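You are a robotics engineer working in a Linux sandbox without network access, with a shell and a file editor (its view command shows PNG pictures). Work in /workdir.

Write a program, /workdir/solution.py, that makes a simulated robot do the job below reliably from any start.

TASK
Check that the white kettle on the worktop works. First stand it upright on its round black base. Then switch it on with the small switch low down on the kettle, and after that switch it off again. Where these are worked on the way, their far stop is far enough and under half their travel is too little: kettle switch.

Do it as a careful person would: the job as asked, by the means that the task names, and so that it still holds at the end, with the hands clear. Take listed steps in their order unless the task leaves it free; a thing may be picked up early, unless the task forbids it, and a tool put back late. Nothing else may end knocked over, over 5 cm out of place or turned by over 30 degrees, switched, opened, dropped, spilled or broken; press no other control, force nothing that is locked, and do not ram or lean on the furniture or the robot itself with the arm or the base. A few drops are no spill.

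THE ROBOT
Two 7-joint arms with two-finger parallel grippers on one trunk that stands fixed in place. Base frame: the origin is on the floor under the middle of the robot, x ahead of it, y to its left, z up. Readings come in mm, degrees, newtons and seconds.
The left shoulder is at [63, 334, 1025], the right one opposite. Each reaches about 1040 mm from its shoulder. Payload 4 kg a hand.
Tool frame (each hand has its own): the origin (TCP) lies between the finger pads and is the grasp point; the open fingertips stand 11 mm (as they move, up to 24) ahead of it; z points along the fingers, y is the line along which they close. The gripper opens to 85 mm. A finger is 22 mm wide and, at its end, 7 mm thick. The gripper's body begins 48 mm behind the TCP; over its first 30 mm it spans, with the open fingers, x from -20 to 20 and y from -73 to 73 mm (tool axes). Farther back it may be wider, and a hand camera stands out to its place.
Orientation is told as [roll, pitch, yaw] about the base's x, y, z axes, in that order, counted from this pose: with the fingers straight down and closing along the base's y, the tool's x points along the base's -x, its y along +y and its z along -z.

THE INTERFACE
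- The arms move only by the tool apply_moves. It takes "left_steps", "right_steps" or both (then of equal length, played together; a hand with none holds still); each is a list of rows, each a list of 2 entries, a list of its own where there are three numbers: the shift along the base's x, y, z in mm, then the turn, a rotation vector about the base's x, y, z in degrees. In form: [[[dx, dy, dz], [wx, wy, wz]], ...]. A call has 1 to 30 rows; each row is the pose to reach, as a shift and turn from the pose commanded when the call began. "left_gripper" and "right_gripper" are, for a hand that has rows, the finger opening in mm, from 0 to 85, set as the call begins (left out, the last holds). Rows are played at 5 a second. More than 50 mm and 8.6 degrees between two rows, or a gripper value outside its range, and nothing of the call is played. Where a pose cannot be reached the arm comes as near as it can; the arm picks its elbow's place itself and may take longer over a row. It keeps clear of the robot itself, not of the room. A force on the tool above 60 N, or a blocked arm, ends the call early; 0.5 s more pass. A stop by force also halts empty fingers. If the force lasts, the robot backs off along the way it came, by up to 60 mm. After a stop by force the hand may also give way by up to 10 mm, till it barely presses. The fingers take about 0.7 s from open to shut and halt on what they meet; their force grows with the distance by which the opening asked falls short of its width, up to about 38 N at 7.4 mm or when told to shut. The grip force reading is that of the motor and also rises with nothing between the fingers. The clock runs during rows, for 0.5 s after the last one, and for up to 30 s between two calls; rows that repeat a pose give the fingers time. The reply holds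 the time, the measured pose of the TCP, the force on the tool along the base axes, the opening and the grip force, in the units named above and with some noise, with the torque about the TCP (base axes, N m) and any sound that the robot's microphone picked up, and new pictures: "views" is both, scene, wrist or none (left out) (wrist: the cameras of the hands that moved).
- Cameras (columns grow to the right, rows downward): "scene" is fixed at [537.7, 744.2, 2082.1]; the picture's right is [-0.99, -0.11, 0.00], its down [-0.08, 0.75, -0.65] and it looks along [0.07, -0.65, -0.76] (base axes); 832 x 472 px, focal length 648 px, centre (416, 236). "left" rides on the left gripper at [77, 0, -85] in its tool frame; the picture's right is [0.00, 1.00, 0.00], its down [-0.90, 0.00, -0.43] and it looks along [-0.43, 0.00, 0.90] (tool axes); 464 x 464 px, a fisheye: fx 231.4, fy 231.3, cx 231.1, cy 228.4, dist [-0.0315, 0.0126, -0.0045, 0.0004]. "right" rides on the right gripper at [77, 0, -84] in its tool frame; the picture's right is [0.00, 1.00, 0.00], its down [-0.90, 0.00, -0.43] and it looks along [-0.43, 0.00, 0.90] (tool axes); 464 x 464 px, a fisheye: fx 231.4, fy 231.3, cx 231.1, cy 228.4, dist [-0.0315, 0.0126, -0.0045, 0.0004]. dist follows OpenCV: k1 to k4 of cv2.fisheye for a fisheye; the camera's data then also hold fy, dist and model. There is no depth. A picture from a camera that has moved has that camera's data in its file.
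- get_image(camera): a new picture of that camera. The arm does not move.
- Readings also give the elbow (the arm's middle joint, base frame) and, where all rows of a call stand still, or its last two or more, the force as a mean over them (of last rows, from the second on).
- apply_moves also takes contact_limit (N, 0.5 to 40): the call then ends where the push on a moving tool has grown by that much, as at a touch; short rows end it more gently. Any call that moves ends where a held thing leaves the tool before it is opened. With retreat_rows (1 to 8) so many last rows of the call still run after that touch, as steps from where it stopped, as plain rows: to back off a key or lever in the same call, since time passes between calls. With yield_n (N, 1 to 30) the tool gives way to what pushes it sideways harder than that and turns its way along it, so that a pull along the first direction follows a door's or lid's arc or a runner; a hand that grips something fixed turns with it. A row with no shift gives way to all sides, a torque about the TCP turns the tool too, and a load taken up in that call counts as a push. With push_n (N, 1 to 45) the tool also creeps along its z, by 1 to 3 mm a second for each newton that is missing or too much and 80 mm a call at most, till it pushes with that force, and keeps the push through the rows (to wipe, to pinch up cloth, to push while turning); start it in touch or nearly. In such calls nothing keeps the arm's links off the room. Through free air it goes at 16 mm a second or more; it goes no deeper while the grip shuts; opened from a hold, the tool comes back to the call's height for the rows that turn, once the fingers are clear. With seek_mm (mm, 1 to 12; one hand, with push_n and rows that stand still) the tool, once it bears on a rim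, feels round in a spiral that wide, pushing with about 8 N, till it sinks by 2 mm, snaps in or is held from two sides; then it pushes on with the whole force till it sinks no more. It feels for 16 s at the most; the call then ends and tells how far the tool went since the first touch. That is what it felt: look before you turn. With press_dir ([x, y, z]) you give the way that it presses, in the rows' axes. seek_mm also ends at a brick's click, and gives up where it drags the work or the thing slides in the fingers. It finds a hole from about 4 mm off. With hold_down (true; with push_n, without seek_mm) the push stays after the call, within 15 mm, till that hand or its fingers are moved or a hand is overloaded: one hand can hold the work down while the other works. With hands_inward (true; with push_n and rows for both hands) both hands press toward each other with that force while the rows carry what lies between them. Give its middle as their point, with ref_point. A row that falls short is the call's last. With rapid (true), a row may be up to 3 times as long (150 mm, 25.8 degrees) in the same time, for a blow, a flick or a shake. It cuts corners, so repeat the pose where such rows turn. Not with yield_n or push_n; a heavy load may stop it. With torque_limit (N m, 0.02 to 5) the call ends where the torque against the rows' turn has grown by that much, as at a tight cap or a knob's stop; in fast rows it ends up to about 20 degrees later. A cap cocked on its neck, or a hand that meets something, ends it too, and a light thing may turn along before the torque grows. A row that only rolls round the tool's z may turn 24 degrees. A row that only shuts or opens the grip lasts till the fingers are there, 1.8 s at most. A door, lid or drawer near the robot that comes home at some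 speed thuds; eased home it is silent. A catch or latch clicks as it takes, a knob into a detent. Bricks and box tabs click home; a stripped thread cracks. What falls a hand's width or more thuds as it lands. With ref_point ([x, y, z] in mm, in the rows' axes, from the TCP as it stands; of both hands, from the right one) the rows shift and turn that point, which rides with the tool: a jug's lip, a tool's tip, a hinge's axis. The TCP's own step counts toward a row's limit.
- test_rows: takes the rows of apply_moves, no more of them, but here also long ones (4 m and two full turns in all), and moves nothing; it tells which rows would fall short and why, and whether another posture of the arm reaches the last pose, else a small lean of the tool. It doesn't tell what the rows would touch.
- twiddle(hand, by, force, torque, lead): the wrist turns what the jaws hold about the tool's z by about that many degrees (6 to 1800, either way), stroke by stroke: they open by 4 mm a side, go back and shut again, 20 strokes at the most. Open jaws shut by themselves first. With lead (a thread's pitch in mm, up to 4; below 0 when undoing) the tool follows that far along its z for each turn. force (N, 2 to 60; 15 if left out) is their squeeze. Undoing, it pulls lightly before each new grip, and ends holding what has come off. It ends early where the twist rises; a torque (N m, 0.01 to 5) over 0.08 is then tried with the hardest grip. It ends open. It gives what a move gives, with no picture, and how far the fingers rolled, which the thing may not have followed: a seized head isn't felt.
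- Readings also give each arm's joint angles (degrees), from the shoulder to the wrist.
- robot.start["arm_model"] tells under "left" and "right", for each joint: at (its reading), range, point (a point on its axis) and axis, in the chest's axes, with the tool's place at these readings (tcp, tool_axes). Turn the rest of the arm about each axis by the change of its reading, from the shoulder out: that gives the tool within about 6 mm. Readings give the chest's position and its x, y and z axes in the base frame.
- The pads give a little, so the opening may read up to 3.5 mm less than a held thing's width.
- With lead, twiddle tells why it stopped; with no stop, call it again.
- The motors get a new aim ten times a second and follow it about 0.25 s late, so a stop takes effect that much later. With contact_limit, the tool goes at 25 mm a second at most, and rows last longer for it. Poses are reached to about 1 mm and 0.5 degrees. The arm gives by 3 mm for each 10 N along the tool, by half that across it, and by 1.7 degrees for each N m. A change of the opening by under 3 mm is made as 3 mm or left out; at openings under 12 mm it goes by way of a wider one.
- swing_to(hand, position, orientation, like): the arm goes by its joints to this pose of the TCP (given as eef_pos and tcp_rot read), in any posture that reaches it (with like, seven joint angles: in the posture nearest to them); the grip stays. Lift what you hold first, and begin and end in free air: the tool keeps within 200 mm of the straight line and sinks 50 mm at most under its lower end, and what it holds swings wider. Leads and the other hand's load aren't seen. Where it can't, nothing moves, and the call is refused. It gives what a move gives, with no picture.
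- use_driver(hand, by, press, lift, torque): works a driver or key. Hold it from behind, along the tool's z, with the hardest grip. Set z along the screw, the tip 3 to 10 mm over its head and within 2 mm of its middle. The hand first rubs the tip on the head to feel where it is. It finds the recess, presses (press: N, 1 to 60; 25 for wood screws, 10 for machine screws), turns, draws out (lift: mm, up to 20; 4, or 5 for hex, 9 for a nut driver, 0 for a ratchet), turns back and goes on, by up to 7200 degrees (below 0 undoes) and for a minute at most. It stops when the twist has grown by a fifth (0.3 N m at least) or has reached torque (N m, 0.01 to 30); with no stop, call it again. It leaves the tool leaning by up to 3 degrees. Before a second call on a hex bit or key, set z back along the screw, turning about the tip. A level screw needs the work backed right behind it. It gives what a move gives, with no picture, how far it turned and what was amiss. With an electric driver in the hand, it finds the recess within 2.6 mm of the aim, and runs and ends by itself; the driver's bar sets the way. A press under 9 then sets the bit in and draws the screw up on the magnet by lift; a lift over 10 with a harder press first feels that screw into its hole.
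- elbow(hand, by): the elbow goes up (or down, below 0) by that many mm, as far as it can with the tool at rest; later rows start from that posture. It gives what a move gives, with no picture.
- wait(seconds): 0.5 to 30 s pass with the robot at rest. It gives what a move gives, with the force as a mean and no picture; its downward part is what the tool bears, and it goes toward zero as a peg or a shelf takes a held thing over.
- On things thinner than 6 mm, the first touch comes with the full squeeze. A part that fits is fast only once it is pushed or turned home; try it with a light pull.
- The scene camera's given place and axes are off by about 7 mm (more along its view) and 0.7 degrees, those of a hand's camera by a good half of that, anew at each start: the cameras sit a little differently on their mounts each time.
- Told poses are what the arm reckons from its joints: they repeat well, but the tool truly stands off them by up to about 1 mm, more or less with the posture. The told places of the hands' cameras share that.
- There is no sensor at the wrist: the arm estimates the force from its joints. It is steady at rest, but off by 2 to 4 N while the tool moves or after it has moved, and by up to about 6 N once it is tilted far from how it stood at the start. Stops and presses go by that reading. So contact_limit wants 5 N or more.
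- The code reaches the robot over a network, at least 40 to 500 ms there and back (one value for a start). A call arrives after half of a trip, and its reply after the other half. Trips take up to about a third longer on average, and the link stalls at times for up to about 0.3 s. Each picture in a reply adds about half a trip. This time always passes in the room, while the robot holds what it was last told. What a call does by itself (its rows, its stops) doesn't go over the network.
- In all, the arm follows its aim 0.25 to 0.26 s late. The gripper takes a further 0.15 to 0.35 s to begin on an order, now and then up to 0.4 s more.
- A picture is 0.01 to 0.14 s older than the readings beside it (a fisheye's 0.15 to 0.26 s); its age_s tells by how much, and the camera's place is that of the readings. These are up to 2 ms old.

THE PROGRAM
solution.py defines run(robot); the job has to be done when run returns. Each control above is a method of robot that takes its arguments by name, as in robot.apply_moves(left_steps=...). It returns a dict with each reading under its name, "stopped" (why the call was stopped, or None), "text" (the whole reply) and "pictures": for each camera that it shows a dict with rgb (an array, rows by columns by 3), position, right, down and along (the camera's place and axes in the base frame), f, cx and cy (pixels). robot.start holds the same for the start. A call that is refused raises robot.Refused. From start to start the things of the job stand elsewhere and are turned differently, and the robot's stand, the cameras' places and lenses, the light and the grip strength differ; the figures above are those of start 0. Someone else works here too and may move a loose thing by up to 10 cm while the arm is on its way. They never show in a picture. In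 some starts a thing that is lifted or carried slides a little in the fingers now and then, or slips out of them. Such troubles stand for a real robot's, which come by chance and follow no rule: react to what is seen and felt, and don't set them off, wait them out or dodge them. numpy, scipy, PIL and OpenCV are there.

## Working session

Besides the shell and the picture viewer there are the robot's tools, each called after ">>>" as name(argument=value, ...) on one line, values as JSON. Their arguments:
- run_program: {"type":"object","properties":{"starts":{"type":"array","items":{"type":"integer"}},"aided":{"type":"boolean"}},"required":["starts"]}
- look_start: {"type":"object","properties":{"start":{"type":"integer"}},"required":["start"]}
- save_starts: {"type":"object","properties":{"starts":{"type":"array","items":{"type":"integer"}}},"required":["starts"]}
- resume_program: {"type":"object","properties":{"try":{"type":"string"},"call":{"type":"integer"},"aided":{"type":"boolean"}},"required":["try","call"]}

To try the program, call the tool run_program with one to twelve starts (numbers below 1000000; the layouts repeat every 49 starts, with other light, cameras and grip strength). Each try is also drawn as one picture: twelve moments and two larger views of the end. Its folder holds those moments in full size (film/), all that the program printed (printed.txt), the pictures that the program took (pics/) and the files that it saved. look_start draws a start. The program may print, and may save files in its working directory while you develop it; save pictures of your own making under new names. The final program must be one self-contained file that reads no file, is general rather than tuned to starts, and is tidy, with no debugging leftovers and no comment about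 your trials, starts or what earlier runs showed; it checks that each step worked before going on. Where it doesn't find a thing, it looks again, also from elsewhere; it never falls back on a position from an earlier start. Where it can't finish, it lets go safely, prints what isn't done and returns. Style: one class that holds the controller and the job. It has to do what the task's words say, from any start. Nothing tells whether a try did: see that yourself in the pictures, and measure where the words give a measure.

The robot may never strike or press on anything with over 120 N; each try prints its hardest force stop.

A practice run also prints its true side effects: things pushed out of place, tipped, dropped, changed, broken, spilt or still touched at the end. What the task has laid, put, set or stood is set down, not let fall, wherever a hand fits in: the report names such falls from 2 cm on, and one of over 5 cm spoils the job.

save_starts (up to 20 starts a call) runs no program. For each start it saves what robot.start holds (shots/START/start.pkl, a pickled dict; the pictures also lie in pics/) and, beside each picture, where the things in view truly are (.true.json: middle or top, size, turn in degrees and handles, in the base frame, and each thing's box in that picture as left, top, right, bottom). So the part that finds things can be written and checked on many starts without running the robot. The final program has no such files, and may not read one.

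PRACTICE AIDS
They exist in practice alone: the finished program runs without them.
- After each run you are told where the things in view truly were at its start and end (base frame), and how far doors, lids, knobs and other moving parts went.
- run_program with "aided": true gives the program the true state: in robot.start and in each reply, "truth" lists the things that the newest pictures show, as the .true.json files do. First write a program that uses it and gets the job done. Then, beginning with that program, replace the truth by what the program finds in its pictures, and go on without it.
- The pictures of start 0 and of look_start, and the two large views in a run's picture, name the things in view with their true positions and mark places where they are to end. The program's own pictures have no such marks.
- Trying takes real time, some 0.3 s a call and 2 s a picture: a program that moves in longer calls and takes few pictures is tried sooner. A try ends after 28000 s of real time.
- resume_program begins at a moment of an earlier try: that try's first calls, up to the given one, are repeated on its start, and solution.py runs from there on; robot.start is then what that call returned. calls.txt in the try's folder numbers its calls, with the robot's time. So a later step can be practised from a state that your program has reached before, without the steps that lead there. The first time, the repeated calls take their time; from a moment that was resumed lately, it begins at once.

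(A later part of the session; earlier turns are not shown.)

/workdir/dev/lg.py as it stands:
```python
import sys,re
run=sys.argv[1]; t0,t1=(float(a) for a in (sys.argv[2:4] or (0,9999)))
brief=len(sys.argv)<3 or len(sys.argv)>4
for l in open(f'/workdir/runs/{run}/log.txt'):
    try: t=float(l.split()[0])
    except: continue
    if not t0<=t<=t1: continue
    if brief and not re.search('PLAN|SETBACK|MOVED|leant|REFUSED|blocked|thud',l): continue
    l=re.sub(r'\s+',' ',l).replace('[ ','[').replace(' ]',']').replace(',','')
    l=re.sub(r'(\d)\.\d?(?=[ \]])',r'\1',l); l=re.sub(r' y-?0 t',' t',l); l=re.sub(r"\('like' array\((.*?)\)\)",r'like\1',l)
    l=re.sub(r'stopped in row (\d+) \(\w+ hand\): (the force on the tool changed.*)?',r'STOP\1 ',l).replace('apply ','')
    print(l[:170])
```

```bash
cd /workdir && python3 dev/lg.py 032_start23 76 92 | cut -c1-150; echo; python3 dev/lg.py 032_start40 88 122 | grep -v swing | cut -c1-110; echo; python3 dev/lg.py 032_start48 172 262 | grep -v "swing\|spot" | sed 's/ q \[.*\] s-\?[0-9]*//' | cut -c1-120
```

```text
 78 r 9 [530 -215 1069] F [0 -0 -3] g 49 q [-32 33 -12 139 -113 81 175] s7 
 78 LOOK7 k q0.86 [623 -122 910] y-135 t0 err[0 0 0 -0] ; b q0.79 [989 -77 911] t0 err[-0 -1 1 0] tt0 0.1s 
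 81 r 3 [561 -184 1068] F [-1 -0 -2] g 49 q [-26 34 -14 135 -120 77 175] s8 
 83 r 3 [561 -185 1068] F [-1 -0 -2] g 22 q [-26 34 -14 135 -120 77 174] s8 
 84 r 2 [563 -188 1078] F [-1 0 -16] g 22 q [-26 29 -14 134 -119 71 168] s7 t-10 
 84 SETBACK RuntimeError: the kettle did not get where it was sent 
 85 r 1 [562 -182 1069] F [-0 -0 -15] g 22 q [-25 34 -15 135 -121 76 174] s8 t-15 
 88 r 8 [562 -180 1067] F [-0 -0 -13] g 22 q [-17 36 -4 136 -121 86 174] s2 
 90 r 3 [560 -182 1071] F [-0 -0 -2] g 50 q [-17 37 -4 136 -121 88 175] s2 

 94 l 9 [402 -104 1068] F [0 1 -2] g 50 q [40 46 -49 136 -40 -106 30] s-33 
 94 LOOK7 k q0.91 [516 -173 910] y149 t0 err[0 -1 0 -0] ; b q0.89 [826 -19 910] t0 err[-0 -0 0 0] tt0 0.1s 
 97 l 3 [442 -127 1069] F [0 1 -0] g 50 q [36 45 -46 130 -34 -97 34] s-31 
 99 l 3 [442 -127 1068] F [-0 1 -0] g 23 q [36 45 -47 130 -35 -96 34] s-31 
 100 l 2 [441 -128 1087] F [-0 0 -16] g 23 q [33 41 -50 128 -38 -90 37] s-31 t37 
 100 LOOK8 k q0.90 [513 -171 929] y148 t1 err[-0 0 -0 -0] ; b q0.89 [827 -20 911] t0 err[0 -1 1 0] tt1 0.1s 
 102 l 3 [473 -141 1097] F [-3 2 -4] g 25 q [32 43 -46 124 -32 -90 37] s-30 t37 
 102 LOOK9 k q0.88 [538 -179 913] y150 t3 err[-5 2 -1 -0] ; b q0.89 [828 -20 910] t0 err[1 -1 0 0] tt3 0.6s 
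 105 l 3 [510 -152 1112] F [-2 0 -10] g 24 q [29 43 -45 119 -27 -85 38] s-29 t40 
 105 LOOK10 k q0.85 [561 -184 921] y149 t8 err[-11 6 -3 -0] ; b q0.87 [827 -19 910] t0 err[0 -0 0 0] tt9 0.2s 
 105 SETBACK RuntimeError: the kettle has slid in the fingers 
 107 l 2 [507 -152 1134] F [-1 0 -13] g 24 q [27 38 -48 118 -33 -78 41] s-28 t49 
 108 l 17 [506 -152 1134] F [-0 1 -9] g 24 q [28 38 -47 118 -33 -78 41] s-28 STOP3 
 111 l 13 [483 -139 1116] F [-1 2 -4] g 24 q [30 39 -46 123 -33 -85 38] s-28 STOP11 
 113 l 3 [483 -139 1116] F [-1 0 -0] g 50 q [30 39 -46 123 -33 -85 38] s-28 
 115 l 4 [446 -116 1114] F [-0 0 -1] g 50 q [32 37 -48 129 -37 -89 35] s-27 
 115 LOOK11 k q0.91 [553 -181 911] y144 t0 err[1 -1 1 0] ; b q0.89 [827 -19 911] t0 err[0 -0 1 0] tt0 0.3s 

 175 l 12 [863 238 989] F [-1 -0 1] g 50 
 175 LOOK19 k q0.91 [983 142 927] y-158 t0 err[1 0 1 -0] ; b q0.91 [982 140 910] t0 err[0 0 0 0] tt0 0.1s 
 175 SWITCH glow 0.00 [0.73 0.62 0.44] true 0 
 179 l 3 [887 219 956] F [-2 1 1] g 50 
 181 l 3 [887 219 955] F [-2 0 -0] g 25 
 183 l 1 [887 218 953] F [0 -2 1] g 25 
 184 l 1 [887 218 951] F [-0 -4 0] g 25 
 184 l 1 [886 219 950] F [1 -1 3] g 25 
 185 l 1 [886 218 948] F [-0 -1 5] g 25 
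 186 l 1 [886 219 947] F [-0 -1 7] g 25 
 187 l 1 [886 219 947] F [-3 -2 7] g 25 
 188 l 1 [886 219 946] F [-4 -3 8] g 25 
 191 l 3 [888 218 945] F [-2 0 -0] g 50 
 192 l 2 [855 242 960] F [-2 -0 -0] g 50 
 192 LOOK20 k q0.93 [985 141 927] y-158 t0 err[1 1 1 -0] ; b q0.92 [982 140 910] t0 err[0 0 0 0] tt0 0.1s 
 192 SWITCH glow 0.00 [0.84 0.29 0.11] true 0 
 192 SETBACK RuntimeError: the kettle did not go on 
 207 l 12 [814 246 1290] F [-1 0 -1] g 50 
 214 l 3 [470 290 1290] F [0 -0 -0] g 85 
 216 LOOK21 k q0.95 [985 141 927] y-158 t0 err[1 1 1 -0] ; b q0.87 [983 140 910] t0 err[1 0 0 0] tt0 0.1s 
 216 PLAN left switch dip 46 [-6 30 -0 53 -45 49 64] [] 
 221 LOOK22 k q0.95 [984 141 927] y-158 t0 err[1 0 1 -0] ; b q0.87 [982 139 910] t0 err[0 -0 0 0] tt0 0.1s 
 235 l 12 [863 237 989] F [-2 -0 1] g 50 
 235 LOOK23 k q0.92 [984 141 927] y-158 t0 err[1 1 1 -0] ; b q0.86 [982 140 910] t0 err[0 0 0 0] tt0 0.1s 
 235 SWITCH glow 0.00 [0.63 0.55 0] true 0 
 238 l 3 [887 217 956] F [-2 0 1] g 50 
 240 l 3 [887 217 957] F [-3 0 1] g 25 
 241 l 1 [887 218 954] F [-1 0 2] g 25 
 242 l 1 [888 218 953] F [-1 0 5] g 25 
 243 l 1 [887 218 951] F [-1 0 6] g 25 
 244 l 1 [887 218 950] F [-5 1 9] g 25 
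 245 l 1 [887 218 948] F [-4 1 8] g 25 
 246 l 1 [888 218 941] F [0 -0 3] g 25 heard: click 
 247 l 3 [887 218 940] F [-1 0 -0] g 50 
 248 l 2 [857 241 967] F [-1 -1 -0] g 50 
 248 LOOK24 k q0.91 [985 141 927] y-158 t0 err[1 0 1 -0] ; b q0.88 [982 140 910] t0 err[0 0 0 0] tt0 0.1s 
 248 SWITCH glow 0.83 [0.11 0.34 0.74] true 14 
 252 l 3 [889 217 944] F [-2 0 -0] g 50 
 254 l 3 [889 218 944] F [-1 -0 -0] g 25 
 255 l 1 [889 217 945] F [-2 -0 -2] g 25 
 256 l 1 [888 217 948] F [-2 -0 -5] g 25 
 257 l 1 [888 217 951] F [-2 -0 -5] g 25 
 258 l 1 [889 217 956] F [-2 0 -3] g 25 heard: click 
 260 l 3 [889 217 956] F [-2 0 -0] g 50 
 261 l 2 [864 237 988] F [-0 0 -0] g 50 
 261 LOOK25 k q0.91 [985 141 927] y-158 t0 err[1 0 1 -0] ; b q0.89 [982 140 910] t0 err[0 0 0 0] tt0 0.1s 
 261 SWITCH glow 0.00 [0 0.54 0.41] true 0 
```

```bash
cd /workdir && ls && cat src/job.py
```

```text
__pycache__
dev
mk.sh
out
pics
runs
shots
solution.py
src
src_bak1
src_bak2
src_bak3
src_bak4
start0


# ---------------------------------------------------------------- the job

class KettleCheck:
    """Drives the robot through the job. A step that goes wrong raises RuntimeError and is begun anew."""

    def __init__(self, robot):
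        self.robot = robot
        self.state = dict(robot.start)
        self.chance = np.random.default_rng(0)
        self.calibration = fresh_calibration()
        self.things, self.room, self.views = {}, {}, []
        self.seated, self.switch, self.has_been_on, self.clicks = False, 0., False, 0
        self.holder, self.in_hand, self.level, self.trail = None, None, 0., []
        self.low, self.off_post = set(), set()

    # ------------------------------------------------------------ readings and moves

    def call(self, control, **arguments):
        reply = getattr(self.robot, control)(**arguments)
        self.state.update(reply)
        self.clicks += any('heard' in row and 'click' in row for row in reply['text'].splitlines())
        return reply

    def reading(self, hand, name):
        return np.array(self.state[f'{hand}_{name}'])

    def tool(self, hand):
        T = shift(*self.reading(hand, 'eef_pos'))
        T[:3, :3] = Rotation.from_euler('xyz', self.reading(hand, 'tcp_rot'), degrees=True).as_matrix() @ TOOL_DOWN
        return T

    def swivel(self, hand):
        return swivel_of(hand, self.reading(hand, 'joint angles'))

    def arm(self, hand):
        return arm_balls(hand, self.tool(hand), self.reading(hand, 'elbow'), self.reading(hand, 'finger_gap'))

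    def world(self):
        return {**self.things, **self.room}

    def follow(self, hand, poses, step=32., **options):
        """Moves the tool through the poses. Tells whether it got through without being stopped."""
        poses = route([self.tool(hand), *poses], step, 6.5)[1:]
        for first in range(0, len(poses), 30):
            rows = [np.array(offset(self.tool(hand), pose)).tolist() for pose in poses[first:first + 30]]
            if self.call('apply_moves', **{hand + '_steps': rows}, **options)['stopped']:
                return False
        return True

    def reach(self, hand, poses, **options):
        """Moves the empty hand through the poses, and makes sure that it has arrived."""
        arrived = self.follow(hand, poses, **options)
        if not arrived or np.linalg.norm(offset(self.tool(hand), poses[-1])) > 6:
            raise RuntimeError(f'the {hand} hand did not get where it was sent')

    def grip(self, hand, gap):
        self.call('apply_moves', **{hand + '_steps': [[[0, 0, 0], [0, 0, 0]]] * 3, hand + '_gripper': gap})
        return float(self.reading(hand, 'finger_gap'))

    def swing_to(self, hand, T, joints):
        if self.call('swing_to', hand=hand, position=T[:3, 3].tolist(), orientation=told_angles(T),
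                     like=joints.tolist())['stopped']:
            raise RuntimeError(f'the {hand} arm was stopped on its way')

    def swing(self, hand, goal):
        """Takes an arm through free air to a posture."""
        for attempt in range(8):
            start = self.reading(hand, 'joint angles')
            if abs(start - goal).max() < 3:
                return
            legs = plan_swings(hand, start, goal, self.world(), self.arm(OTHER[hand]), self.chance, attempt == 0)
            if legs:
                with contextlib.suppress(self.robot.Refused):
                    for joints in legs:
                        self.swing_to(hand, arm_pose(hand, joints)[0], joints)
                    return
        raise RuntimeError(f'the {hand} arm finds no free way')

    def steer_elbow(self, hand, swivel):
        """Swings the elbow about the resting hand in short steps. The robot keeps it a little more upright than asked."""
        T, asked = self.tool(hand), self.swivel(hand) + 4 * np.sign(swivel)
        for _ in range(3):
            joints, missing = self.reading(hand, 'joint angles'), swivel - self.swivel(hand)
            asked += np.clip(missing, -15, 15)
            like = solve_arm(hand, T, asked, np.sign(joints[5]))[0]
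            if abs(missing) < 5 or joint_room(like) < 2 or abs(like - joints).max() > 45:
                return
            with contextlib.suppress(self.robot.Refused):
                self.swing_to(hand, T, like)
                self.level = T[2, 3]

    def park(self, hand, keep_off, choice=0):
        """Takes an arm to a place from where it sees the things and keeps off the given spheres."""
        seen = [self.things[name][:3, 3] for name in ('kettle', 'base') if name in self.things]
        target = np.mean(seen, 0) if seen else np.array([750., 0., WORKTOP])
        keep_off = np.concatenate([keep_off, self.arm(OTHER[hand])])
        postures = lookouts(hand, target, self.world(), keep_off)
        self.swing(hand, postures[choice % len(postures)])
        if self.reading(hand, 'finger_gap') < 84:
            self.grip(hand, 85)

    def stage(self, hand, postures):
        """Clears the other arm out of the way of a run of postures, and takes this arm to the first of them."""
        swept = arm_balls(hand, *arm_pose(hand, postures[::2])[:2], OPEN).reshape(-1, 4)
        if arm_room(self.arm(OTHER[hand]), {}, swept) < 50 or OTHER[hand] in self.off_post:
            self.park(OTHER[hand], swept)
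            self.off_post.discard(OTHER[hand])
        self.off_post.add(hand)
        self.swing(hand, postures[0])
        self.steer_elbow(hand, swivel_of(hand, postures[0]))

    def withdraw(self, hand):
        """Lets go, backs the hand off until it is seen to be free of the kettle, and takes it up out of the things."""
        for gap in (OPEN, 85, 85):
            is_open = self.reading(hand, 'finger_gap') > OPEN - 5
            if is_open and clearance(self.world(), way_up(hand, self.tool(hand))[1:], OPEN_HAND).min() > 0:
                break
            self.grip(hand, gap)
            backs = (45, 70, 20)
            ways = [way_out(hand, self.tool(hand), back)[2:] for back in backs]
            back = backs[np.argmax([clearance(self.world(), way, OPEN_HAND).min(initial=3) for way in ways])]
            self.follow(hand, [self.tool(hand) @ shift(z=-back)], 15., contact_limit=20)
            with contextlib.suppress(RuntimeError):
                self.look()
        self.follow(hand, way_up(hand, self.tool(hand))[1:], contact_limit=25)
        self.low.discard(hand)

    # ------------------------------------------------------------ looking

    def take_views(self, pictures):
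        body = np.concatenate([self.arm(hand) for hand in HANDS] + [SHOULDER_BALLS])
        self.views = [make_view(camera, picture, self.calibration['mounts'][CAMERAS.index(camera)], body)
                      for camera, picture in pictures.items()]
        for view in self.views:
            if view['camera'] in HANDS and self.reading(view['camera'], 'finger_gap') > 84:
                view['open hand'] = self.tool(view['camera'])

    def is_over_base(self, pose, reach):
        return 'base' in self.things and np.linalg.norm((pose - self.things['base'])[:2, 3]) < reach

    def fit_things(self, covered):
        """Fits the kettle and the base to the views.

        A kettle that stands level on the worktop keeps to that, and a covered base lies as it was last seen to.
        """
        things = dict(self.things)
        freedom = {name: LOOSE[name] for name in LOOSE if name in things}
        if covered:
            freedom['base'] = (0.3, 0.1)
        kettle = things.get('kettle')
        if kettle is not None and not self.holder and abs(kettle[2, 3] - WORKTOP) < 6 and tilt_of(kettle) < 2.5:
            things['kettle'], freedom['kettle'] = standing(*kettle[:2, 3], yaw_of(kettle)), (1.5, 0.7)
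        return fit(self.views, things, self.calibration, freedom, self.switch)

    def track(self, slack):
        """Brings the kettle and the base up to date with the views. Gives the quality of their fits."""
        covered = 'kettle' in self.things and self.is_over_base(self.things['kettle'], 150)
        doubt = {'kettle': FAIR_FIT, 'base': GOOD_FIT if covered else FAIR_FIT}
        things, calibration, quality = self.fit_things(covered)
        for name in LOOSE:
            if quality.get(name, 0) < GOOD_FIT:
                if name == 'kettle' and self.holder:
                    slips = self.tool(self.holder) @ shift(SLIPS[:, 0]) @ turn('y', SLIPS[:, 1]) @ self.in_hand
                    pose, found = best_fit(self.views, name, slips, self.things, self.calibration)
                else:
                    pose, found = find(self.views, name, self.things, self.calibration, slack)
                if found > max(quality.get(name, 0) + 0.05, doubt[name] if name in self.things else 0.4):
                    self.things[name] = pose
                    things, calibration, quality = self.fit_things(covered)
        self.things.update({name: things[name] for name in quality if quality[name] > doubt[name]})
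        if quality and min(quality.values()) > FAIR_FIT:
            self.calibration = calibration
        return quality

    def spot_obstacles(self, slack, afresh):
        """Finds the toaster and the mug. Each is taken to stay where it was unless it shows clearly better elsewhere."""
        for name in ('toaster', 'mug'):
            old = None if afresh else self.things.get(name)
            areas = [WORK_AREA] if old is None else [old[:2, 3:] + (-reach, reach + 1) for reach in (290, 160)]
            (pose, score), *here = (search(self.views, name, without(self.things, name, 'base'), slack, area)[0] for area in areas)
            if score > max([0.24] + [score_here + 0.08 for _, score_here in here]):
                self.things[name] = pose

    def look(self, afresh=False):
        """Takes a picture with each camera and finds the things in them."""
        self.take_views({camera: self.call('get_image', camera=camera)['pictures'][camera] for camera in CAMERAS})
        if self.holder:
            self.things['kettle'] = self.tool(self.holder) @ self.in_hand
        slack = {'scene': 10 if afresh else 5, 'left': 5, 'right': 5}
        quality = self.track(slack)
        self.spot_obstacles(slack, afresh)
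        if quality.get('kettle', 0) < FAIR_FIT:
            raise RuntimeError('the kettle is not to be seen')
        if self.holder:
            self.in_hand = np.linalg.inv(self.tool(self.holder)) @ self.things['kettle']
        self.seated = self.is_seated(2 if self.seated else 0)
        return quality

    def glance(self):
        """Finds what the pictures of the start show, so that the arms can move."""
        self.take_views(self.state['pictures'])
        slack = {'scene': 15, 'left': 5, 'right': 5}
        self.track(slack)
        self.spot_obstacles(slack, True)
        self.room = room_of(self.things)

    def survey(self):
        """Looks from the hands' lookouts, and from other ones until the kettle and the base are found."""
        for choice in range(4):
            for hand in HANDS:
                self.park(hand, np.zeros((0, 4)), choice)
            self.off_post = set()
            try:
                if self.look(afresh=True).get('base', 0) > FAIR_FIT:
                    self.room = room_of(self.things)
                    return
            except RuntimeError:
                continue
        raise RuntimeError('the kettle and its base were not both found')

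    def has_moved(self, before, slack=12):
        """Whether any of the things stands clearly elsewhere than before."""
        moves = {name: offset(before[name], self.things[name]) for name in before}
        return (np.linalg.norm(moves['kettle'][1]) > 5 or len(before) < len(self.things)
                or any(np.linalg.norm(moved) > (slack if name in LOOSE else 25) for name, (moved, _) in moves.items()))

    def approach(self, plan):
        """Brings the open fingers round a part of the kettle. Gives up where things have moved since the plan."""
        hand, planned = plan['hand'], dict(self.things)
        grasp = switch_grasp(self.switch, plan['dip']) if plan['do'] == 'switch' else plan['grasp']
        self.stage(hand, plan['postures'])
        self.look()
        if self.has_moved(planned):
            return False
        self.low.add(hand)
        self.reach(hand, way_up(hand, self.things['kettle'] @ grasp @ shift(z=-45))[::-1],
                   contact_limit=10, **{hand + '_gripper': OPEN})
        self.look()
        return not self.has_moved(planned)

    def take(self, hand, grasp, width, what):
        """Puts the fingers round a part of the kettle and shuts them."""
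        target = self.things['kettle'] @ grasp
        self.reach(hand, [target @ shift(z=-40), target], contact_limit=10)
        if not -4 < self.grip(hand, 0) - width < 8:
            raise RuntimeError(f'the fingers did not close on {what}')

    # ------------------------------------------------------------ standing the kettle on its base

    def is_seated(self, slack):
        """Whether the kettle stands upright in the middle of its base. The cord may lie between them."""
        if not self.things.keys() >= LOOSE.keys():
            return False
        moved = (self.things['kettle'] - seat_of(self.things['base'], 0))[:3, 3]
        return np.hypot(*moved[:2]) < 8 + slack and abs(moved[2] - 3) < 8 + slack and tilt_of(self.things['kettle']) < 6 + slack

    def turn_kettle(self, plan):
        hand, angle = plan['hand'], plan['angle']
        self.take(hand, plan['grasp'], 2 * HANDLE_RADIUS, 'the handle')
        axis, begun = shift(*self.things['kettle'][:3, 3]), self.tool(hand)
        turns = axis @ turn('z', np.linspace(0, angle, int(abs(angle) / 4) + 2)[1:]) @ np.linalg.inv(axis)
        self.follow(hand, turns @ begun, contact_limit=20)
        self.things['kettle'] = self.tool(hand) @ np.linalg.inv(begun) @ self.things['kettle']

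    def hang(self, pose):
        """Moves the held kettle to a pose, and makes sure that it is still held and has got there.

        Heights count from the one last asked for, since the arm may sag.
        """
        hand, target = self.holder, pose @ np.linalg.inv(self.in_hand)
        arrived = self.follow(hand, [shift(z=self.tool(hand)[2, 3] - self.level) @ target], 16.)
        self.level = (target if arrived else self.tool(hand))[2, 3]
        self.things['kettle'] = self.tool(hand) @ self.in_hand
        if self.reading(hand, 'finger_gap') < 2 * HANDLE_RADIUS - 7:
            self.holder = None
            raise RuntimeError('the kettle slipped out of the fingers')
        short = (pose - self.things['kettle'])[:3, 3]
        if not arrived or np.hypot(*short[:2]) > 8 or (short[2] > 15 and not self.is_over_base(pose, 100)):
            raise RuntimeError('the kettle did not get where it was sent')

    def check_hold(self, ahead):
        """Looks how the kettle hangs in the fingers. The wrist makes up for a small slide if the poses ahead leave room."""
        self.look()
        slide = tilt_of(CARRY_GRASP @ self.in_hand)
        if slide > 9 or (slide > 3 and hand_room(ahead @ np.linalg.inv(self.in_hand), self.world()).min() < 2):
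            raise RuntimeError('the kettle has slid in the fingers')

    def carry_step(self, pose, swivel):
        """Takes the held kettle on to a pose, with the elbow set so that it drifts through that swivel half way."""
        hand = self.holder
        path = np.array([self.tool(hand), pose @ np.linalg.inv(self.in_hand)])
        drift = np.diff(swivel_of(hand, track_arm(hand, self.reading(hand, 'joint angles')[None], path)[0]))[0]
        self.steer_elbow(hand, swivel - drift / 2)
        self.hang(pose)

    def carry_kettle(self, plan):
        hand, poses, swivels, planned = plan['hand'], plan['route'], plan['swivels'], dict(self.things)
        self.steer_elbow(hand, swivels[0])
        self.take(hand, CARRY_GRASP, 2 * HANDLE_RADIUS, 'the handle')
        self.holder, self.level, self.has_been_on = hand, self.tool(hand)[2, 3], False
        self.in_hand, self.trail = np.linalg.inv(self.tool(hand)) @ self.things['kettle'], [(poses[0], swivels[0])]
        self.hang(poses[0])
        load = self.reading(hand, 'wrist_force')[2]
        for i in range(1, len(poses)):
            if i % 3 == 1 or abs(self.reading(hand, 'wrist_force')[2] - load) > 4:
                self.check_hold(np.array([*poses[i:], plan['goal']]))
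            if self.has_moved({**planned, 'kettle': self.things['kettle']}, 30):
                raise RuntimeError('a thing has moved while the kettle was on its way')
            self.carry_step(poses[i], swivels[i - 1:i + 1].mean())
            self.trail.append((poses[i], swivels[i]))
        self.steer_elbow(hand, swivels[-1])
        if plan['onto base']:
            self.centre_kettle(plan['goal'])
        self.set_down()

    def centre_kettle(self, goal):
        """Brings the held kettle level and close over the middle of its base, unless the arm has let it sink there.

        It goes sideways only higher up, as it would drag the base along by the cord.
        """
        for tolerance in (0, 2.5, 3.5, 5, 7):
            self.check_hold(goal)
            kettle, base = self.things['kettle'], self.things['base']
            close = shift(z=18) @ seat_of(base, yaw_of(goal))
            aside, askew = np.linalg.norm(np.array(offset(kettle, close))[:, :2], axis=1)
            if self.seated or max(aside, askew) < tolerance:
                return
            if aside > 45:
                break
            for pose in (lifted_from(kettle, base), lifted_from(close, base), close):
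                self.hang(pose)
        raise RuntimeError('the kettle does not come to rest over its base')

    def take_back(self):
        """Levels the hand, and takes the kettle back until it is off the base, higher by as much as it droops."""
        for pose, swivel in self.trail[::-1]:
            slid = pose @ CARRY_GRASP @ self.in_hand
            droop = pose[2, 3] - place(slid, KETTLE_FOOT)[:, 2].min()
            self.carry_step(shift(z=max(droop - 10, 0)) @ slid, swivel)
            if not self.is_over_base(pose, OFF_BASE):
                break

    def lower(self, hand, depth):
        self.follow(hand, [shift(z=-depth) @ self.tool(hand)], 3., contact_limit=9)

    def set_down(self):
        """Lowers the held kettle until it stands. One that hangs askew is then rocked upright over its lowest edge."""
        hand, kettle, self.holder = self.holder, self.things['kettle'], None
        lever = local(kettle, self.tool(hand)[:3, 3]) - KETTLE_FOOT[place(kettle, KETTLE_FOOT)[:, 2].argmin()]
        self.lower(hand, kettle[2, 3] - WORKTOP + 20)
        if tilt_of(kettle) > 5:
            rocked = (turn('z', yaw_of(kettle)) - kettle)[:3, :3] @ lever
            self.follow(hand, [shift(*rocked) @ self.tool(hand)], 4., contact_limit=15)
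            self.in_hand = np.linalg.inv(CARRY_GRASP)
        self.things['kettle'] = self.tool(hand) @ self.in_hand

    # ------------------------------------------------------------ the switch

    def read_switch(self, hand):
        """Looks whether the switch's lamp is lit, and which way its paddle stands."""
        lit = lamp_glow(self.views[CAMERAS.index(hand)], self.things['kettle']) > 0.35
        down, up = (switch_match(self.views, self.things, angle) for angle in (SWITCH_TRAVEL, 0.))
        self.switch = SWITCH_TRAVEL if lit or down > up + 0.2 else 0.
        self.has_been_on = self.has_been_on or lit

    def flip(self, hand, dip):
        """Pinches the paddle and turns it about its pivot to its other stop."""
        goal = SWITCH_TRAVEL - self.switch
        self.take(hand, switch_grasp(self.switch, dip), 25.5, 'the switch')
        pivot, clicks = self.things['kettle'] @ switch_frame(0), self.clicks
        way, force = np.sign(goal - self.switch), self.reading(hand, 'wrist_force')
        for angle in (4, 4, 3, 3, 2, 2, 2):
            self.follow(hand, [pivot @ turn('y', way * angle) @ np.linalg.inv(pivot) @ self.tool(hand)])
            if self.clicks > clicks or way * (self.reading(hand, 'wrist_force') - force)[2] > 12:
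                break
        self.grip(hand, OPEN)
        self.follow(hand, [self.things['kettle'] @ switch_grasp(goal, dip) @ shift(z=-45)])
        if self.clicks > clicks:
            self.switch = goal
        self.look()
        self.read_switch(hand)
        if self.switch != goal or not self.has_been_on:
            raise RuntimeError('the kettle did not go ' + ('on' if goal else 'off'))

    def work_switch(self, plan):
        self.read_switch(plan['hand'])
        while self.seated and (self.switch or not self.has_been_on):
            self.flip(plan['hand'], plan['dip'])

    # ------------------------------------------------------------ the whole job

    def left_to_do(self):
        steps = {'stand the kettle on its base': not self.seated, 'switch it on': not self.has_been_on,
                 'switch it off': self.switch or not self.has_been_on}
        return [step for step, is_open in steps.items() if is_open]

    def advance(self):
        """Plans the next step from what is seen, takes it, and looks at what has come of it."""
        plan = plan_next(self.world(), self.seated)
        if not plan:
            raise RuntimeError('the hands find no way to reach the kettle')
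        if self.approach(plan):
            {'turn': self.turn_kettle, 'carry': self.carry_kettle, 'switch': self.work_switch}[plan['do']](plan)
        if self.low:
            self.let_go()
            self.look()

    def let_go(self):
        """Puts down what is held, and takes the hands up out of the things."""
        if self.holder:
            with contextlib.suppress(RuntimeError):
                self.take_back()
        if self.holder:
            self.set_down()
        for hand in list(self.low):
            self.withdraw(hand)

    def run(self):
        self.glance()
        lost, setbacks = True, 0
        for _ in range(30):
            try:
                if lost:
                    self.survey()
                lost = False
                if not self.left_to_do():
                    print('The kettle stands on its base and has been switched on and off.')
                    return
                self.advance()
            except (RuntimeError, self.robot.Refused) as trouble:
                print('Setback:', trouble)
                self.let_go()
                lost, setbacks = True, setbacks + 1
                if setbacks > 5:
                    break
        print('Not done:', ', '.join(self.left_to_do()))


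def run(robot):
    KettleCheck(robot).run()
```

```bash
cd /workdir && cat src/plan.py; cat mk.sh
```

```text
# ---------------------------------------------------------------- planning
# A motion's room is the least that it keeps from any limit, scaled so that AMPLE is comfortable and 0 is none.

OPEN = 50.
HIGH = WORKTOP + 380.
CARRY_GRASP = shift(87.5, 0, 157.5) @ aim(180, 0)  # The knuckles hold the handle, and the pads shut under its top bar.
OFF_BASE = 185.
SLIPS = np.array([(0, -7), (0, 7), (-8, 0), (0, -15), (-8, -10), (0, 15), (-16, 0), (0, -24), (-16, -18)])
OPEN_HAND = hand_balls(OPEN)
KETTLE_FOOT = ring(77, 0)
LATTICE_STEP, YAWS = 25., np.arange(0, 360, 10)
AMPLE = 12.


@functools.lru_cache()
def turning_grasps():
    """Pinches on the handle's top bar from all sides that the kettle leaves free, the firmest first."""
    r, dip, lean, roll, short = np.array([(r, dip, lean, roll, short) for r in (88, 96, 104) for dip in range(0, 131, 10)
                                          for lean in range(-90, 91, 10) for roll in (0, 180) for short in (0, 12)]).T
    grasps = shift(r, 0, 179) @ turn('x', lean) @ aim(180, dip) @ turn('z', roll) @ shift(z=-short)
    room = np.min([clearance({'kettle': shift()}, grasps @ shift(z=-back), OPEN_HAND) for back in (0, 15, 30, 45)], 0)
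    shut = hand_balls(2 * HANDLE_RADIUS)
    room = np.minimum(room, (jug_distance(place(grasps, shut[:, :3])) - shut[:, 3]).min(-1) + 2)
    order = np.argsort(abs(lean) / 15 + short - np.minimum(room, 10))
    return grasps[order[room[order] > 3]]


def switch_grasp(angle, dip):
    """A pinch on the sides of the paddle when it stands at that angle."""
    return switch_frame(angle) @ shift(44, 0, 0) @ aim(180, dip) @ shift(z=-10)


def way_up(hand, T):
    """Poses from T up to a safe height. A level hand rises straight, any other tips with the arm about the shoulder."""
    if abs(T[2, 2]) < 0.25:
        return route([T, shift(z=max(HIGH - T[2, 3], 1)) @ T], 30)
    arm = T[:3, 3] - SHOULDER[hand]
    rise = np.arcsin(np.clip(np.array([arm[2], HIGH - SHOULDER[hand][2]]) / np.linalg.norm(arm), -1, 1))
    angle = max(np.degrees(rise[1] - rise[0]), 1)
    steps = np.linspace(0, angle, int(np.radians(angle) * np.linalg.norm(arm) / 30) + 2)[:, None]
    return shift(*SHOULDER[hand]) @ spin(steps * unit(np.cross(arm, UP))) @ shift(*-SHOULDER[hand]) @ T


def way_out(hand, grasp, back=45.):
    """Poses from a grasp back along the fingers and then up."""
    clear = grasp @ shift(z=-back)
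    return np.concatenate([route([grasp, clear], 15), way_up(hand, clear)[1:]])


def price(room):
    return 1 + (AMPLE / np.maximum(room, 0.05)) ** 2


def posture_room(hand, joints, things):
    """The room that postures leave to the joints and to the arm's links."""
    _, elbow, wrist, _ = arm_pose(hand, joints)
    links = distance(without(things, 'base'), link_points(hand, elbow, wrist)[..., 2:, :]).min(-1)
    return np.minimum(joint_room(joints), links - LINK_RADIUS - 10)


def load_room(hand, joints):
    """The room that postures leave to the motors while the hand holds the kettle.

    Neither the shoulder nor one wrist joint alone can hold it far out, so they have to be askew to the load.
    """
    return 250 * (1 - abs(joint_torques(hand, *arm_pose(hand, joints)) / JOINT_STRENGTH).max(-1))


def hand_room(poses, things):
    """The room that the open hand has among everything but the kettle."""
    near = {name: things[name] for name in ('worktop', 'base')}
    return np.minimum(0.6 * clearance(without(things, 'kettle', *near), poses, OPEN_HAND),
                      4 * clearance(near, poses, OPEN_HAND) - 8)


def kettle_room(poses, things):
    """The room that the kettle has among the things. It may leave a tight place in which it stands."""
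    room = np.inf
    for name, pose in without(things, 'kettle', 'worktop').items():
        gap, now = (clearance({name: pose}, T, KETTLE_BALLS) for T in (poses, things['kettle']))
        room = np.minimum(room, (gap + max(4 - now, 0)) * (2 if name in ('base', 'wall') else 0.6))
    return room


def way_room(way, things):
    """The room that the hand has on a way out of a grasp."""
    off_kettle = clearance({'kettle': things['kettle']}, way[2:], OPEN_HAND).min()
    return min(hand_room(way, things).min(), 6 * off_kettle - 6)


def track_room(hand, tracks, things):
    """The room that an arm has along runs of postures. There is none where its wrist has to whirl round."""
    smooth = abs(np.diff(tracks[..., 4:], axis=-2)).max((-1, -2)) < 40
    return np.where(smooth, posture_room(hand, tracks, things).min(-1), -50)


def postures_along(hand, path, things, need):
    """The best postures for the empty hand's path, and their room.

    The elbow is taken to keep its swivel. Where that comes near the needed room, the way that it drifts is worked out.
    """
    tracks = solve_arm(hand, path[None], POSTURES[:, :1, None], POSTURES[:, 1:])[0]
    room = track_room(hand, tracks, things)
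    if room.max() > need - 3:
        tracks = track_arm(hand, tracks[:, 0], path)
        room = track_room(hand, tracks, things)
    inward = np.maximum(POSTURES[:, 0] * np.sign(SHOULDER[hand][1]), 0)
    liking = -0.06 * abs(POSTURES[:, 0]) - 0.1 * inward - 0.01 * abs(tracks[:, 0, 4:]).sum(1)
    best = np.argmax(np.minimum(room, 25) + liking + 100 * (room > need))
    return tracks[best], room[best]


def rough_room(hand, paths):
    """For each of many paths, how much room the joints have along it at best."""
    return joint_room(solve_arm(hand, paths[None], POSTURES[:, :1, None, None], POSTURES[:, 1:, None])[0]).min(2).max(0)


def plan_switch(things, roughly=False):
    """The hand, and its dip, with the most room to work the switch, and that room."""
    best, most = None, 0.
    for hand in HANDS:
        for dip in (46, 40, 53):
            stroke = things['kettle'] @ switch_grasp(np.linspace(0, SWITCH_TRAVEL + 4, 4), dip)
            way = way_out(hand, stroke[0])
            room = min(way_room(way, things), hand_room(stroke, things).min(), 2 * AMPLE - abs(dip - 46))
            if room > most:
                postures, free = postures_along(hand, np.concatenate([way[::-1], stroke[1:]]), things, 500 if roughly else 0)
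                if free > most:
                    best, most = {'do': 'switch', 'hand': hand, 'dip': dip, 'postures': postures}, min(room, free)
    return best, most


def plan_stroke(things, angle, need):
    """A pinch with which one hand can turn the kettle about its own axis by that angle."""
    poses = things['kettle'] @ turn('z', np.linspace(0, angle, int(abs(angle) / 6) + 2))
    for grasps in np.array_split(turning_grasps(), 12):
        strokes = poses @ grasps[:, None]
        rooms = {hand: rough_room(hand, strokes[:, [0, len(poses) // 2, -1]]) for hand in HANDS}
        for i, hand in ((i, hand) for i in range(len(grasps)) for hand in HANDS if rooms[hand][i] > need):
            way_in, way_off = way_out(hand, strokes[i, 0]), way_out(hand, strokes[i, -1])
            if min(hand_room(strokes[i], things).min(), way_room(way_in, things),
                   way_room(way_off, {**things, 'kettle': poses[-1]})) > need:
                path = np.concatenate([way_in[::-1], strokes[i, 1:], way_off[1:]])
                postures, room = postures_along(hand, path, without(things, 'kettle'), need)
                if room > need:
                    return {'do': 'turn', 'hand': hand, 'grasp': grasps[i], 'postures': postures, 'angle': angle}
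    return None


def plan_turn(things, angle):
    """A turn of the kettle where it stands, by that angle or by a part of it."""
    parts = [angle] + [angle * share for share in (0.6, 0.35) if abs(angle) > 40]
    return next(filter(None, (plan_stroke(things, part, need) for need in (AMPLE, 7, 3) for part in parts)), None)


def plan_carry(hand, things, poses, postures, onto_base):
    """The carrying of the kettle over poses and through postures, with the hand's ways to it and from it."""
    swivels, flips = swivel_of(hand, postures), np.sign(postures[:, 5])
    way_in, way_off = (solve_arm(hand, way_out(hand, poses[end] @ CARRY_GRASP), swivels[end], flips[end])[0]
                       for end in (0, -1))
    return {'do': 'carry', 'hand': hand, 'grasp': CARRY_GRASP, 'postures': np.concatenate([way_in[::-1], postures, way_off]),
            'route': lifted_from(poses, things['base']), 'swivels': swivels, 'goal': poses[-1], 'onto base': onto_base}


def seat_of(base, yaw):
    """The kettle's pose on the base."""
    return standing(*base[:2, 3], yaw, SEAT)


def lifted_from(poses, base):
    """The kettle's poses when it is carried: low over the worktop, but near the base high enough to clear the cord."""
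    away = np.linalg.norm((poses - base)[..., :2, 3], axis=-1)
    return standing(poses[..., 0, 3], poses[..., 1, 3], yaw_of(poses), np.interp(away, (135, 205), (66, 24)))


def lattice(things):
    """A grid for the kettle that holds its own spot, as the first, and the base's, as the second.

    Gives the cells, the kettle's poses in them, yaw by yaw, and whether it may be stood there.
    No spot lies nearer than these two to the worktop's edge.
    """
    start, goal, inward = things['kettle'][:2, 3], things['base'][:2, 3], things['wall'][:2, 0]
    span, along = np.linalg.norm(goal - start), unit(goal - start + 1e-3)
    count = int(span / LATTICE_STEP) + 1
    cells = [(0, 0), (count, 0)]
    cells = np.array(cells + [(i, j) for i in range(-2, count + 3) for j in range(-6, 7) if (i, j) not in cells])
    ahead = np.interp(cells[:, 0], (-2, 0, count, count + 2), (-2 * LATTICE_STEP, 0, span, span + 2 * LATTICE_STEP))
    spots = start + np.outer(ahead, along) + np.outer(cells[:, 1] * LATTICE_STEP, (-along[1], along[0]))
    depth = (spots - start) @ inward
    stops = (cells % 2 == 0).all(1) & (abs(cells[:, 1]) <= 2) & (depth > 30) & (np.linalg.norm(spots - goal, axis=1) > OFF_BASE)
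    poses = standing(spots[:, :1], spots[:, 1:], yaw_of(things['kettle']) + YAWS)
    poses[0], poses[1], stops[:2] = things['kettle'] @ turn('z', YAWS), shift(z=SEAT) @ poses[1], True
    keep = depth > min(0, depth[1]) - 1
    return cells[keep], poses[keep], stops[keep]


def holds(hand, things, cells, poses, stops):
    """The ways in which a hand can hold the kettle over the lattice.

    Gives for each the spot, the yaw and the posture, the price of taking the kettle up or leaving it so,
    and the pairs of them that are one step apart, with that step's price.
    Over the base the arm may sag, as the base then bears the kettle.
    """
    lifted = lifted_from(poses, things['base'])
    bend = solve_arm(hand, lifted @ CARRY_GRASP, 0, 1)[0][..., 3]
    spot, yaw = np.nonzero((bend > JOINT_RANGE[0, 3]) & (bend < JOINT_RANGE[1, 3]))
    room = np.minimum(hand_room(lifted[spot, yaw] @ CARRY_GRASP, things), kettle_room(lifted[spot, yaw], without(things, 'base')))
    joints = solve_arm(hand, lifted[spot, yaw, None] @ CARRY_GRASP, POSTURES[:, :1], POSTURES[:, 1])[0]
    pose, swivel = np.nonzero((joint_room(joints) > 0) & (room[:, None] > 0))
    spot, yaw, joints = spot[pose], yaw[pose], joints[pose, swivel]
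    load = load_room(hand, joints)
    over_base = np.linalg.norm(poses[spot, 0, :2, 3] - things['base'][:2, 3], axis=1) < 55
    room = np.min([room[pose], posture_room(hand, joints, without(things, 'kettle')),
                   np.maximum(load, over_base * (2 + load / 8))], 0)
    spot, yaw, swivel, joints, room = (values[room > 0.5] for values in (spot, yaw, swivel, joints, room))

    ends = np.flatnonzero(stops[spot])
    grasps = shift(z=[[0], [0], [225]]) @ poses[spot[ends], yaw[ends]] @ CARRY_GRASP @ shift(z=[[0], [-45], [-45]])
    empty = solve_arm(hand, grasps, POSTURES[swivel[ends], :1], POSTURES[swivel[ends], 1])[0]
    free = np.minimum(hand_room(grasps, things), posture_room(hand, empty, without(things, 'kettle'))).min(0)
    taking = np.full(len(spot), np.inf)
    taking[ends] = 4 + 2 * (price(free) + price(room[ends]))

    places = np.column_stack([cells[spot] + 10, yaw, POSTURES[swivel] * (0.1, 2) + 10])
    a, b = cKDTree(places, boxsize=(999, 999, len(YAWS), 999, 999)).query_pairs(1.8, output_type='ndarray').T
    steps = (0.3 + (np.linalg.norm(joints[a] - joints[b], axis=1) / 15) ** 2) * (price(room[a]) + price(room[b])) / 2
    return spot, yaw, joints, taking, (a, b, steps)


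def plan_next(things, seated):
    """The first step on the cheapest way to the kettle standing on its base with the switch in reach, or None.

    The way leads through a graph whose nodes are the kettle standing, being turned, and being held by either hand.
    """
    cells, poses, stops = lattice(things)
    seat = 0 if seated else 1
    if seated:
        cells, poses, stops = cells[:1], poses[:1], stops[:1]
    stands = np.arange(len(poses) * len(YAWS)).reshape(len(poses), -1)
    turns, done = stands + stands.size, 2 * stands.size
    room = kettle_room(poses, things)
    room[seat] = kettle_room(poses[seat], without(things, 'base'))
    switches = [plan_switch({**things, 'kettle': pose}, roughly=True)[1] for pose in poses[seat]]
    edges = [(stands[seat], done, 4 * price(np.array(switches))), (stands[stops], turns[stops], 7),
             (turns[stops], np.roll(turns[stops], 1, 1), 0.2 * (price(room) + np.roll(price(room), 1, 1))[stops])]
    held = []
    for hand in () if seated else HANDS:
        spot, yaw, joints, taking, (a, b, steps) = holds(hand, things, cells, poses, stops)
        nodes = done + 1 + len(held) + np.arange(len(spot))
        edges += [(nodes[a], nodes[b], steps), (stands[spot, yaw], nodes, taking + price(room[spot, yaw]))]
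        held += zip([hand] * len(spot), spot, yaw, joints)
    a, b, cost = np.concatenate([np.reshape(np.broadcast_arrays(*edge), (3, -1)) for edge in edges], 1)
    for _ in range(12):
        usable = cost < 2000
        graph = csr_matrix((cost[usable], (a[usable].astype(int), b[usable].astype(int))), (done + 1 + len(held),) * 2)
        onward = dijkstra(graph, False, done, return_predecessors=True)[1]
        way = [0, onward[0]]
        while way[-1] >= stands.size and way[-1] != done:
            way.append(onward[way[-1]])
        if way[1] < 0:
            break
        if way[1] > done:
            hands, spot, yaw, joints = map(np.array, zip(*(held[node - done - 1] for node in way[1:-1])))
            return plan_carry(str(hands[0]), things, poses[spot, yaw], joints, spot[-1] == seat)
        if way[1] == done:
            plan, doubted = plan_switch(things)[0], way
        else:
            plan, doubted = plan_turn(things, wrap(np.diff(YAWS[np.array(way[1:-1]) - stands.size])).sum()), way[1:3]
        if plan:
            return plan
        cost[np.isin(a, doubted) & np.isin(b, doubted)] = np.inf
    return None


def room_of(things):
    """The fixed surroundings. The toaster stands square to the wall, some way in front of it."""
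    facing = turn('z', yaw_of(things['toaster']) if 'toaster' in things else 0.)
    behind = {'toaster': 215, 'base': 95, 'kettle': 140}
    depths = [things[name][:3, 3] @ facing[:3, 0] + behind[name] for name in behind if name in things]
    return {'wall': facing @ shift(max(depths, default=900.)), 'worktop': standing(0, 0), 'mast': shift(20)}


def arm_balls(hand, tool, elbow, gap):
    """Spheres that cover a whole arm."""
    links = link_points(hand, elbow, place(tool, np.array([(0, 0, -WRIST_TO_TCP)]))[..., 0, :], 8)
    balls = hand_balls(gap)
    centres = np.concatenate([place(tool, balls[:, :3]), links], -2)
    radii = np.append(balls[:, 3], [LINK_RADIUS] * links.shape[-2])
    return np.concatenate([centres, np.broadcast_to(radii[:, None], centres.shape[:-1] + (1,))], -1)


def arm_room(balls, things, other_arm):
    """How far arms, given as spheres, keep from the things and from the other arm."""
    other_arm = other_arm[other_arm[:, 3] > 20]
    apart = np.linalg.norm(balls[..., None, :3] - other_arm[:, :3], axis=-1) - other_arm[:, 3] - 15
    return (np.minimum(distance(things, balls[..., :3]), apart.min(-1)) - balls[..., 3]).min(-1)


def swing_legs(hand, joints):
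    """Cuts a straight way in joint angles into legs along which the tool keeps near a straight line."""
    points = arm_pose(hand, joints)[0][:, :3, 3]

    def straight(first, last):
        leg = points[first:last + 1]
        return (tube_distance(leg, [leg[0], leg[-1] + 0.01], 0).max() < 140
                and leg[:, 2].min() > min(leg[0, 2], leg[-1, 2]) - 30)

    ends = [0]
    while ends[-1] < len(joints) - 1:
        ends.append(next(last for last in range(len(joints) - 1, ends[-1], -1) if straight(ends[-1], last)))
    return list(joints[ends[1:]])


def plan_swings(hand, start, goal, things, other_arm, chance, direct=True):
    """Postures through which an arm gets from one posture to another through free air, or None."""
    def room(joints):
        return arm_room(arm_balls(hand, *arm_pose(hand, joints)[:2], 85), things, other_arm)

    def free(a, b):
        joints = np.linspace(a, b, int(abs(b - a).max() / 6) + 2)
        return joints if room(joints).min() > need else None

    need = min(35, room(np.array([start, goal])).min() - 3)
    way = free(start, goal) if direct else None
    if way is not None:
        return swing_legs(hand, way)
    options = []
    for _ in range(300):
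        via = start + chance.uniform(0, 1, 7) * (goal - start) + chance.normal(0, 1, 7) * (15, 12, 15, 15, 15, 40, 15)
        high = arm_pose(hand, via)[0][2, 3] > HIGH - 60
        if high and joint_room(via) > 8 and -25 < via[1] < 80 and abs(via).max() < 170 and room(via) > need:
            ways = free(start, via), free(via, goal)
            if all(way is not None for way in ways):
                options.append(swing_legs(hand, ways[0]) + swing_legs(hand, ways[1]))
        if len(options) > 3:
            break
    return min(options, key=len, default=None)


def lookouts(hand, target, things, other_arm):
    """Postures from which a hand sees the target and is out of the other arm's way, the best first."""
    side = np.sign(SHOULDER[hand][1])
    spots = np.array([(x, side * y, z) for x in (470, 390, 310, 230) for y in (290, 170, 420, 550) for z in (HIGH, HIGH + 90)])
    bearings = np.degrees(np.arctan2(target[1] - spots[:, 1], target[0] - spots[:, 0]))
    poses = shift(*spots.T) @ aim(bearings, np.array([40, 55])[:, None])
    joints, elbows, _ = solve_arm(hand, poses, np.zeros((2, 1, 1, 1)), np.array([1, -1])[:, None, None])
    rooms = arm_room(arm_balls(hand, poses, elbows[0], 85), things, other_arm)
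    merit = np.minimum(rooms, 80) + np.minimum(joint_room(joints), 25) - 0.04 * np.linalg.norm(spots - target, axis=1)
    merit -= 12 * (abs(spots[:, 1]) < 200) + 0.05 * abs(joints[..., 4]) + 100 * (joint_room(joints) < 6) + 100 * (joints[..., 1] < -25)
    return joints.reshape(-1, 7)[np.argsort(-merit.ravel())[:4]]
#!/bin/sh
cd /workdir
if [ "$1" = final ]; then cat src/geo.py src/see.py src/plan.py src/job.py > solution.py
else cat src/geo.py src/see.py src/plan.py src/job.py dev/truth.py dev/debug.py > solution.py; fi
python3 -m py_compile solution.py
```

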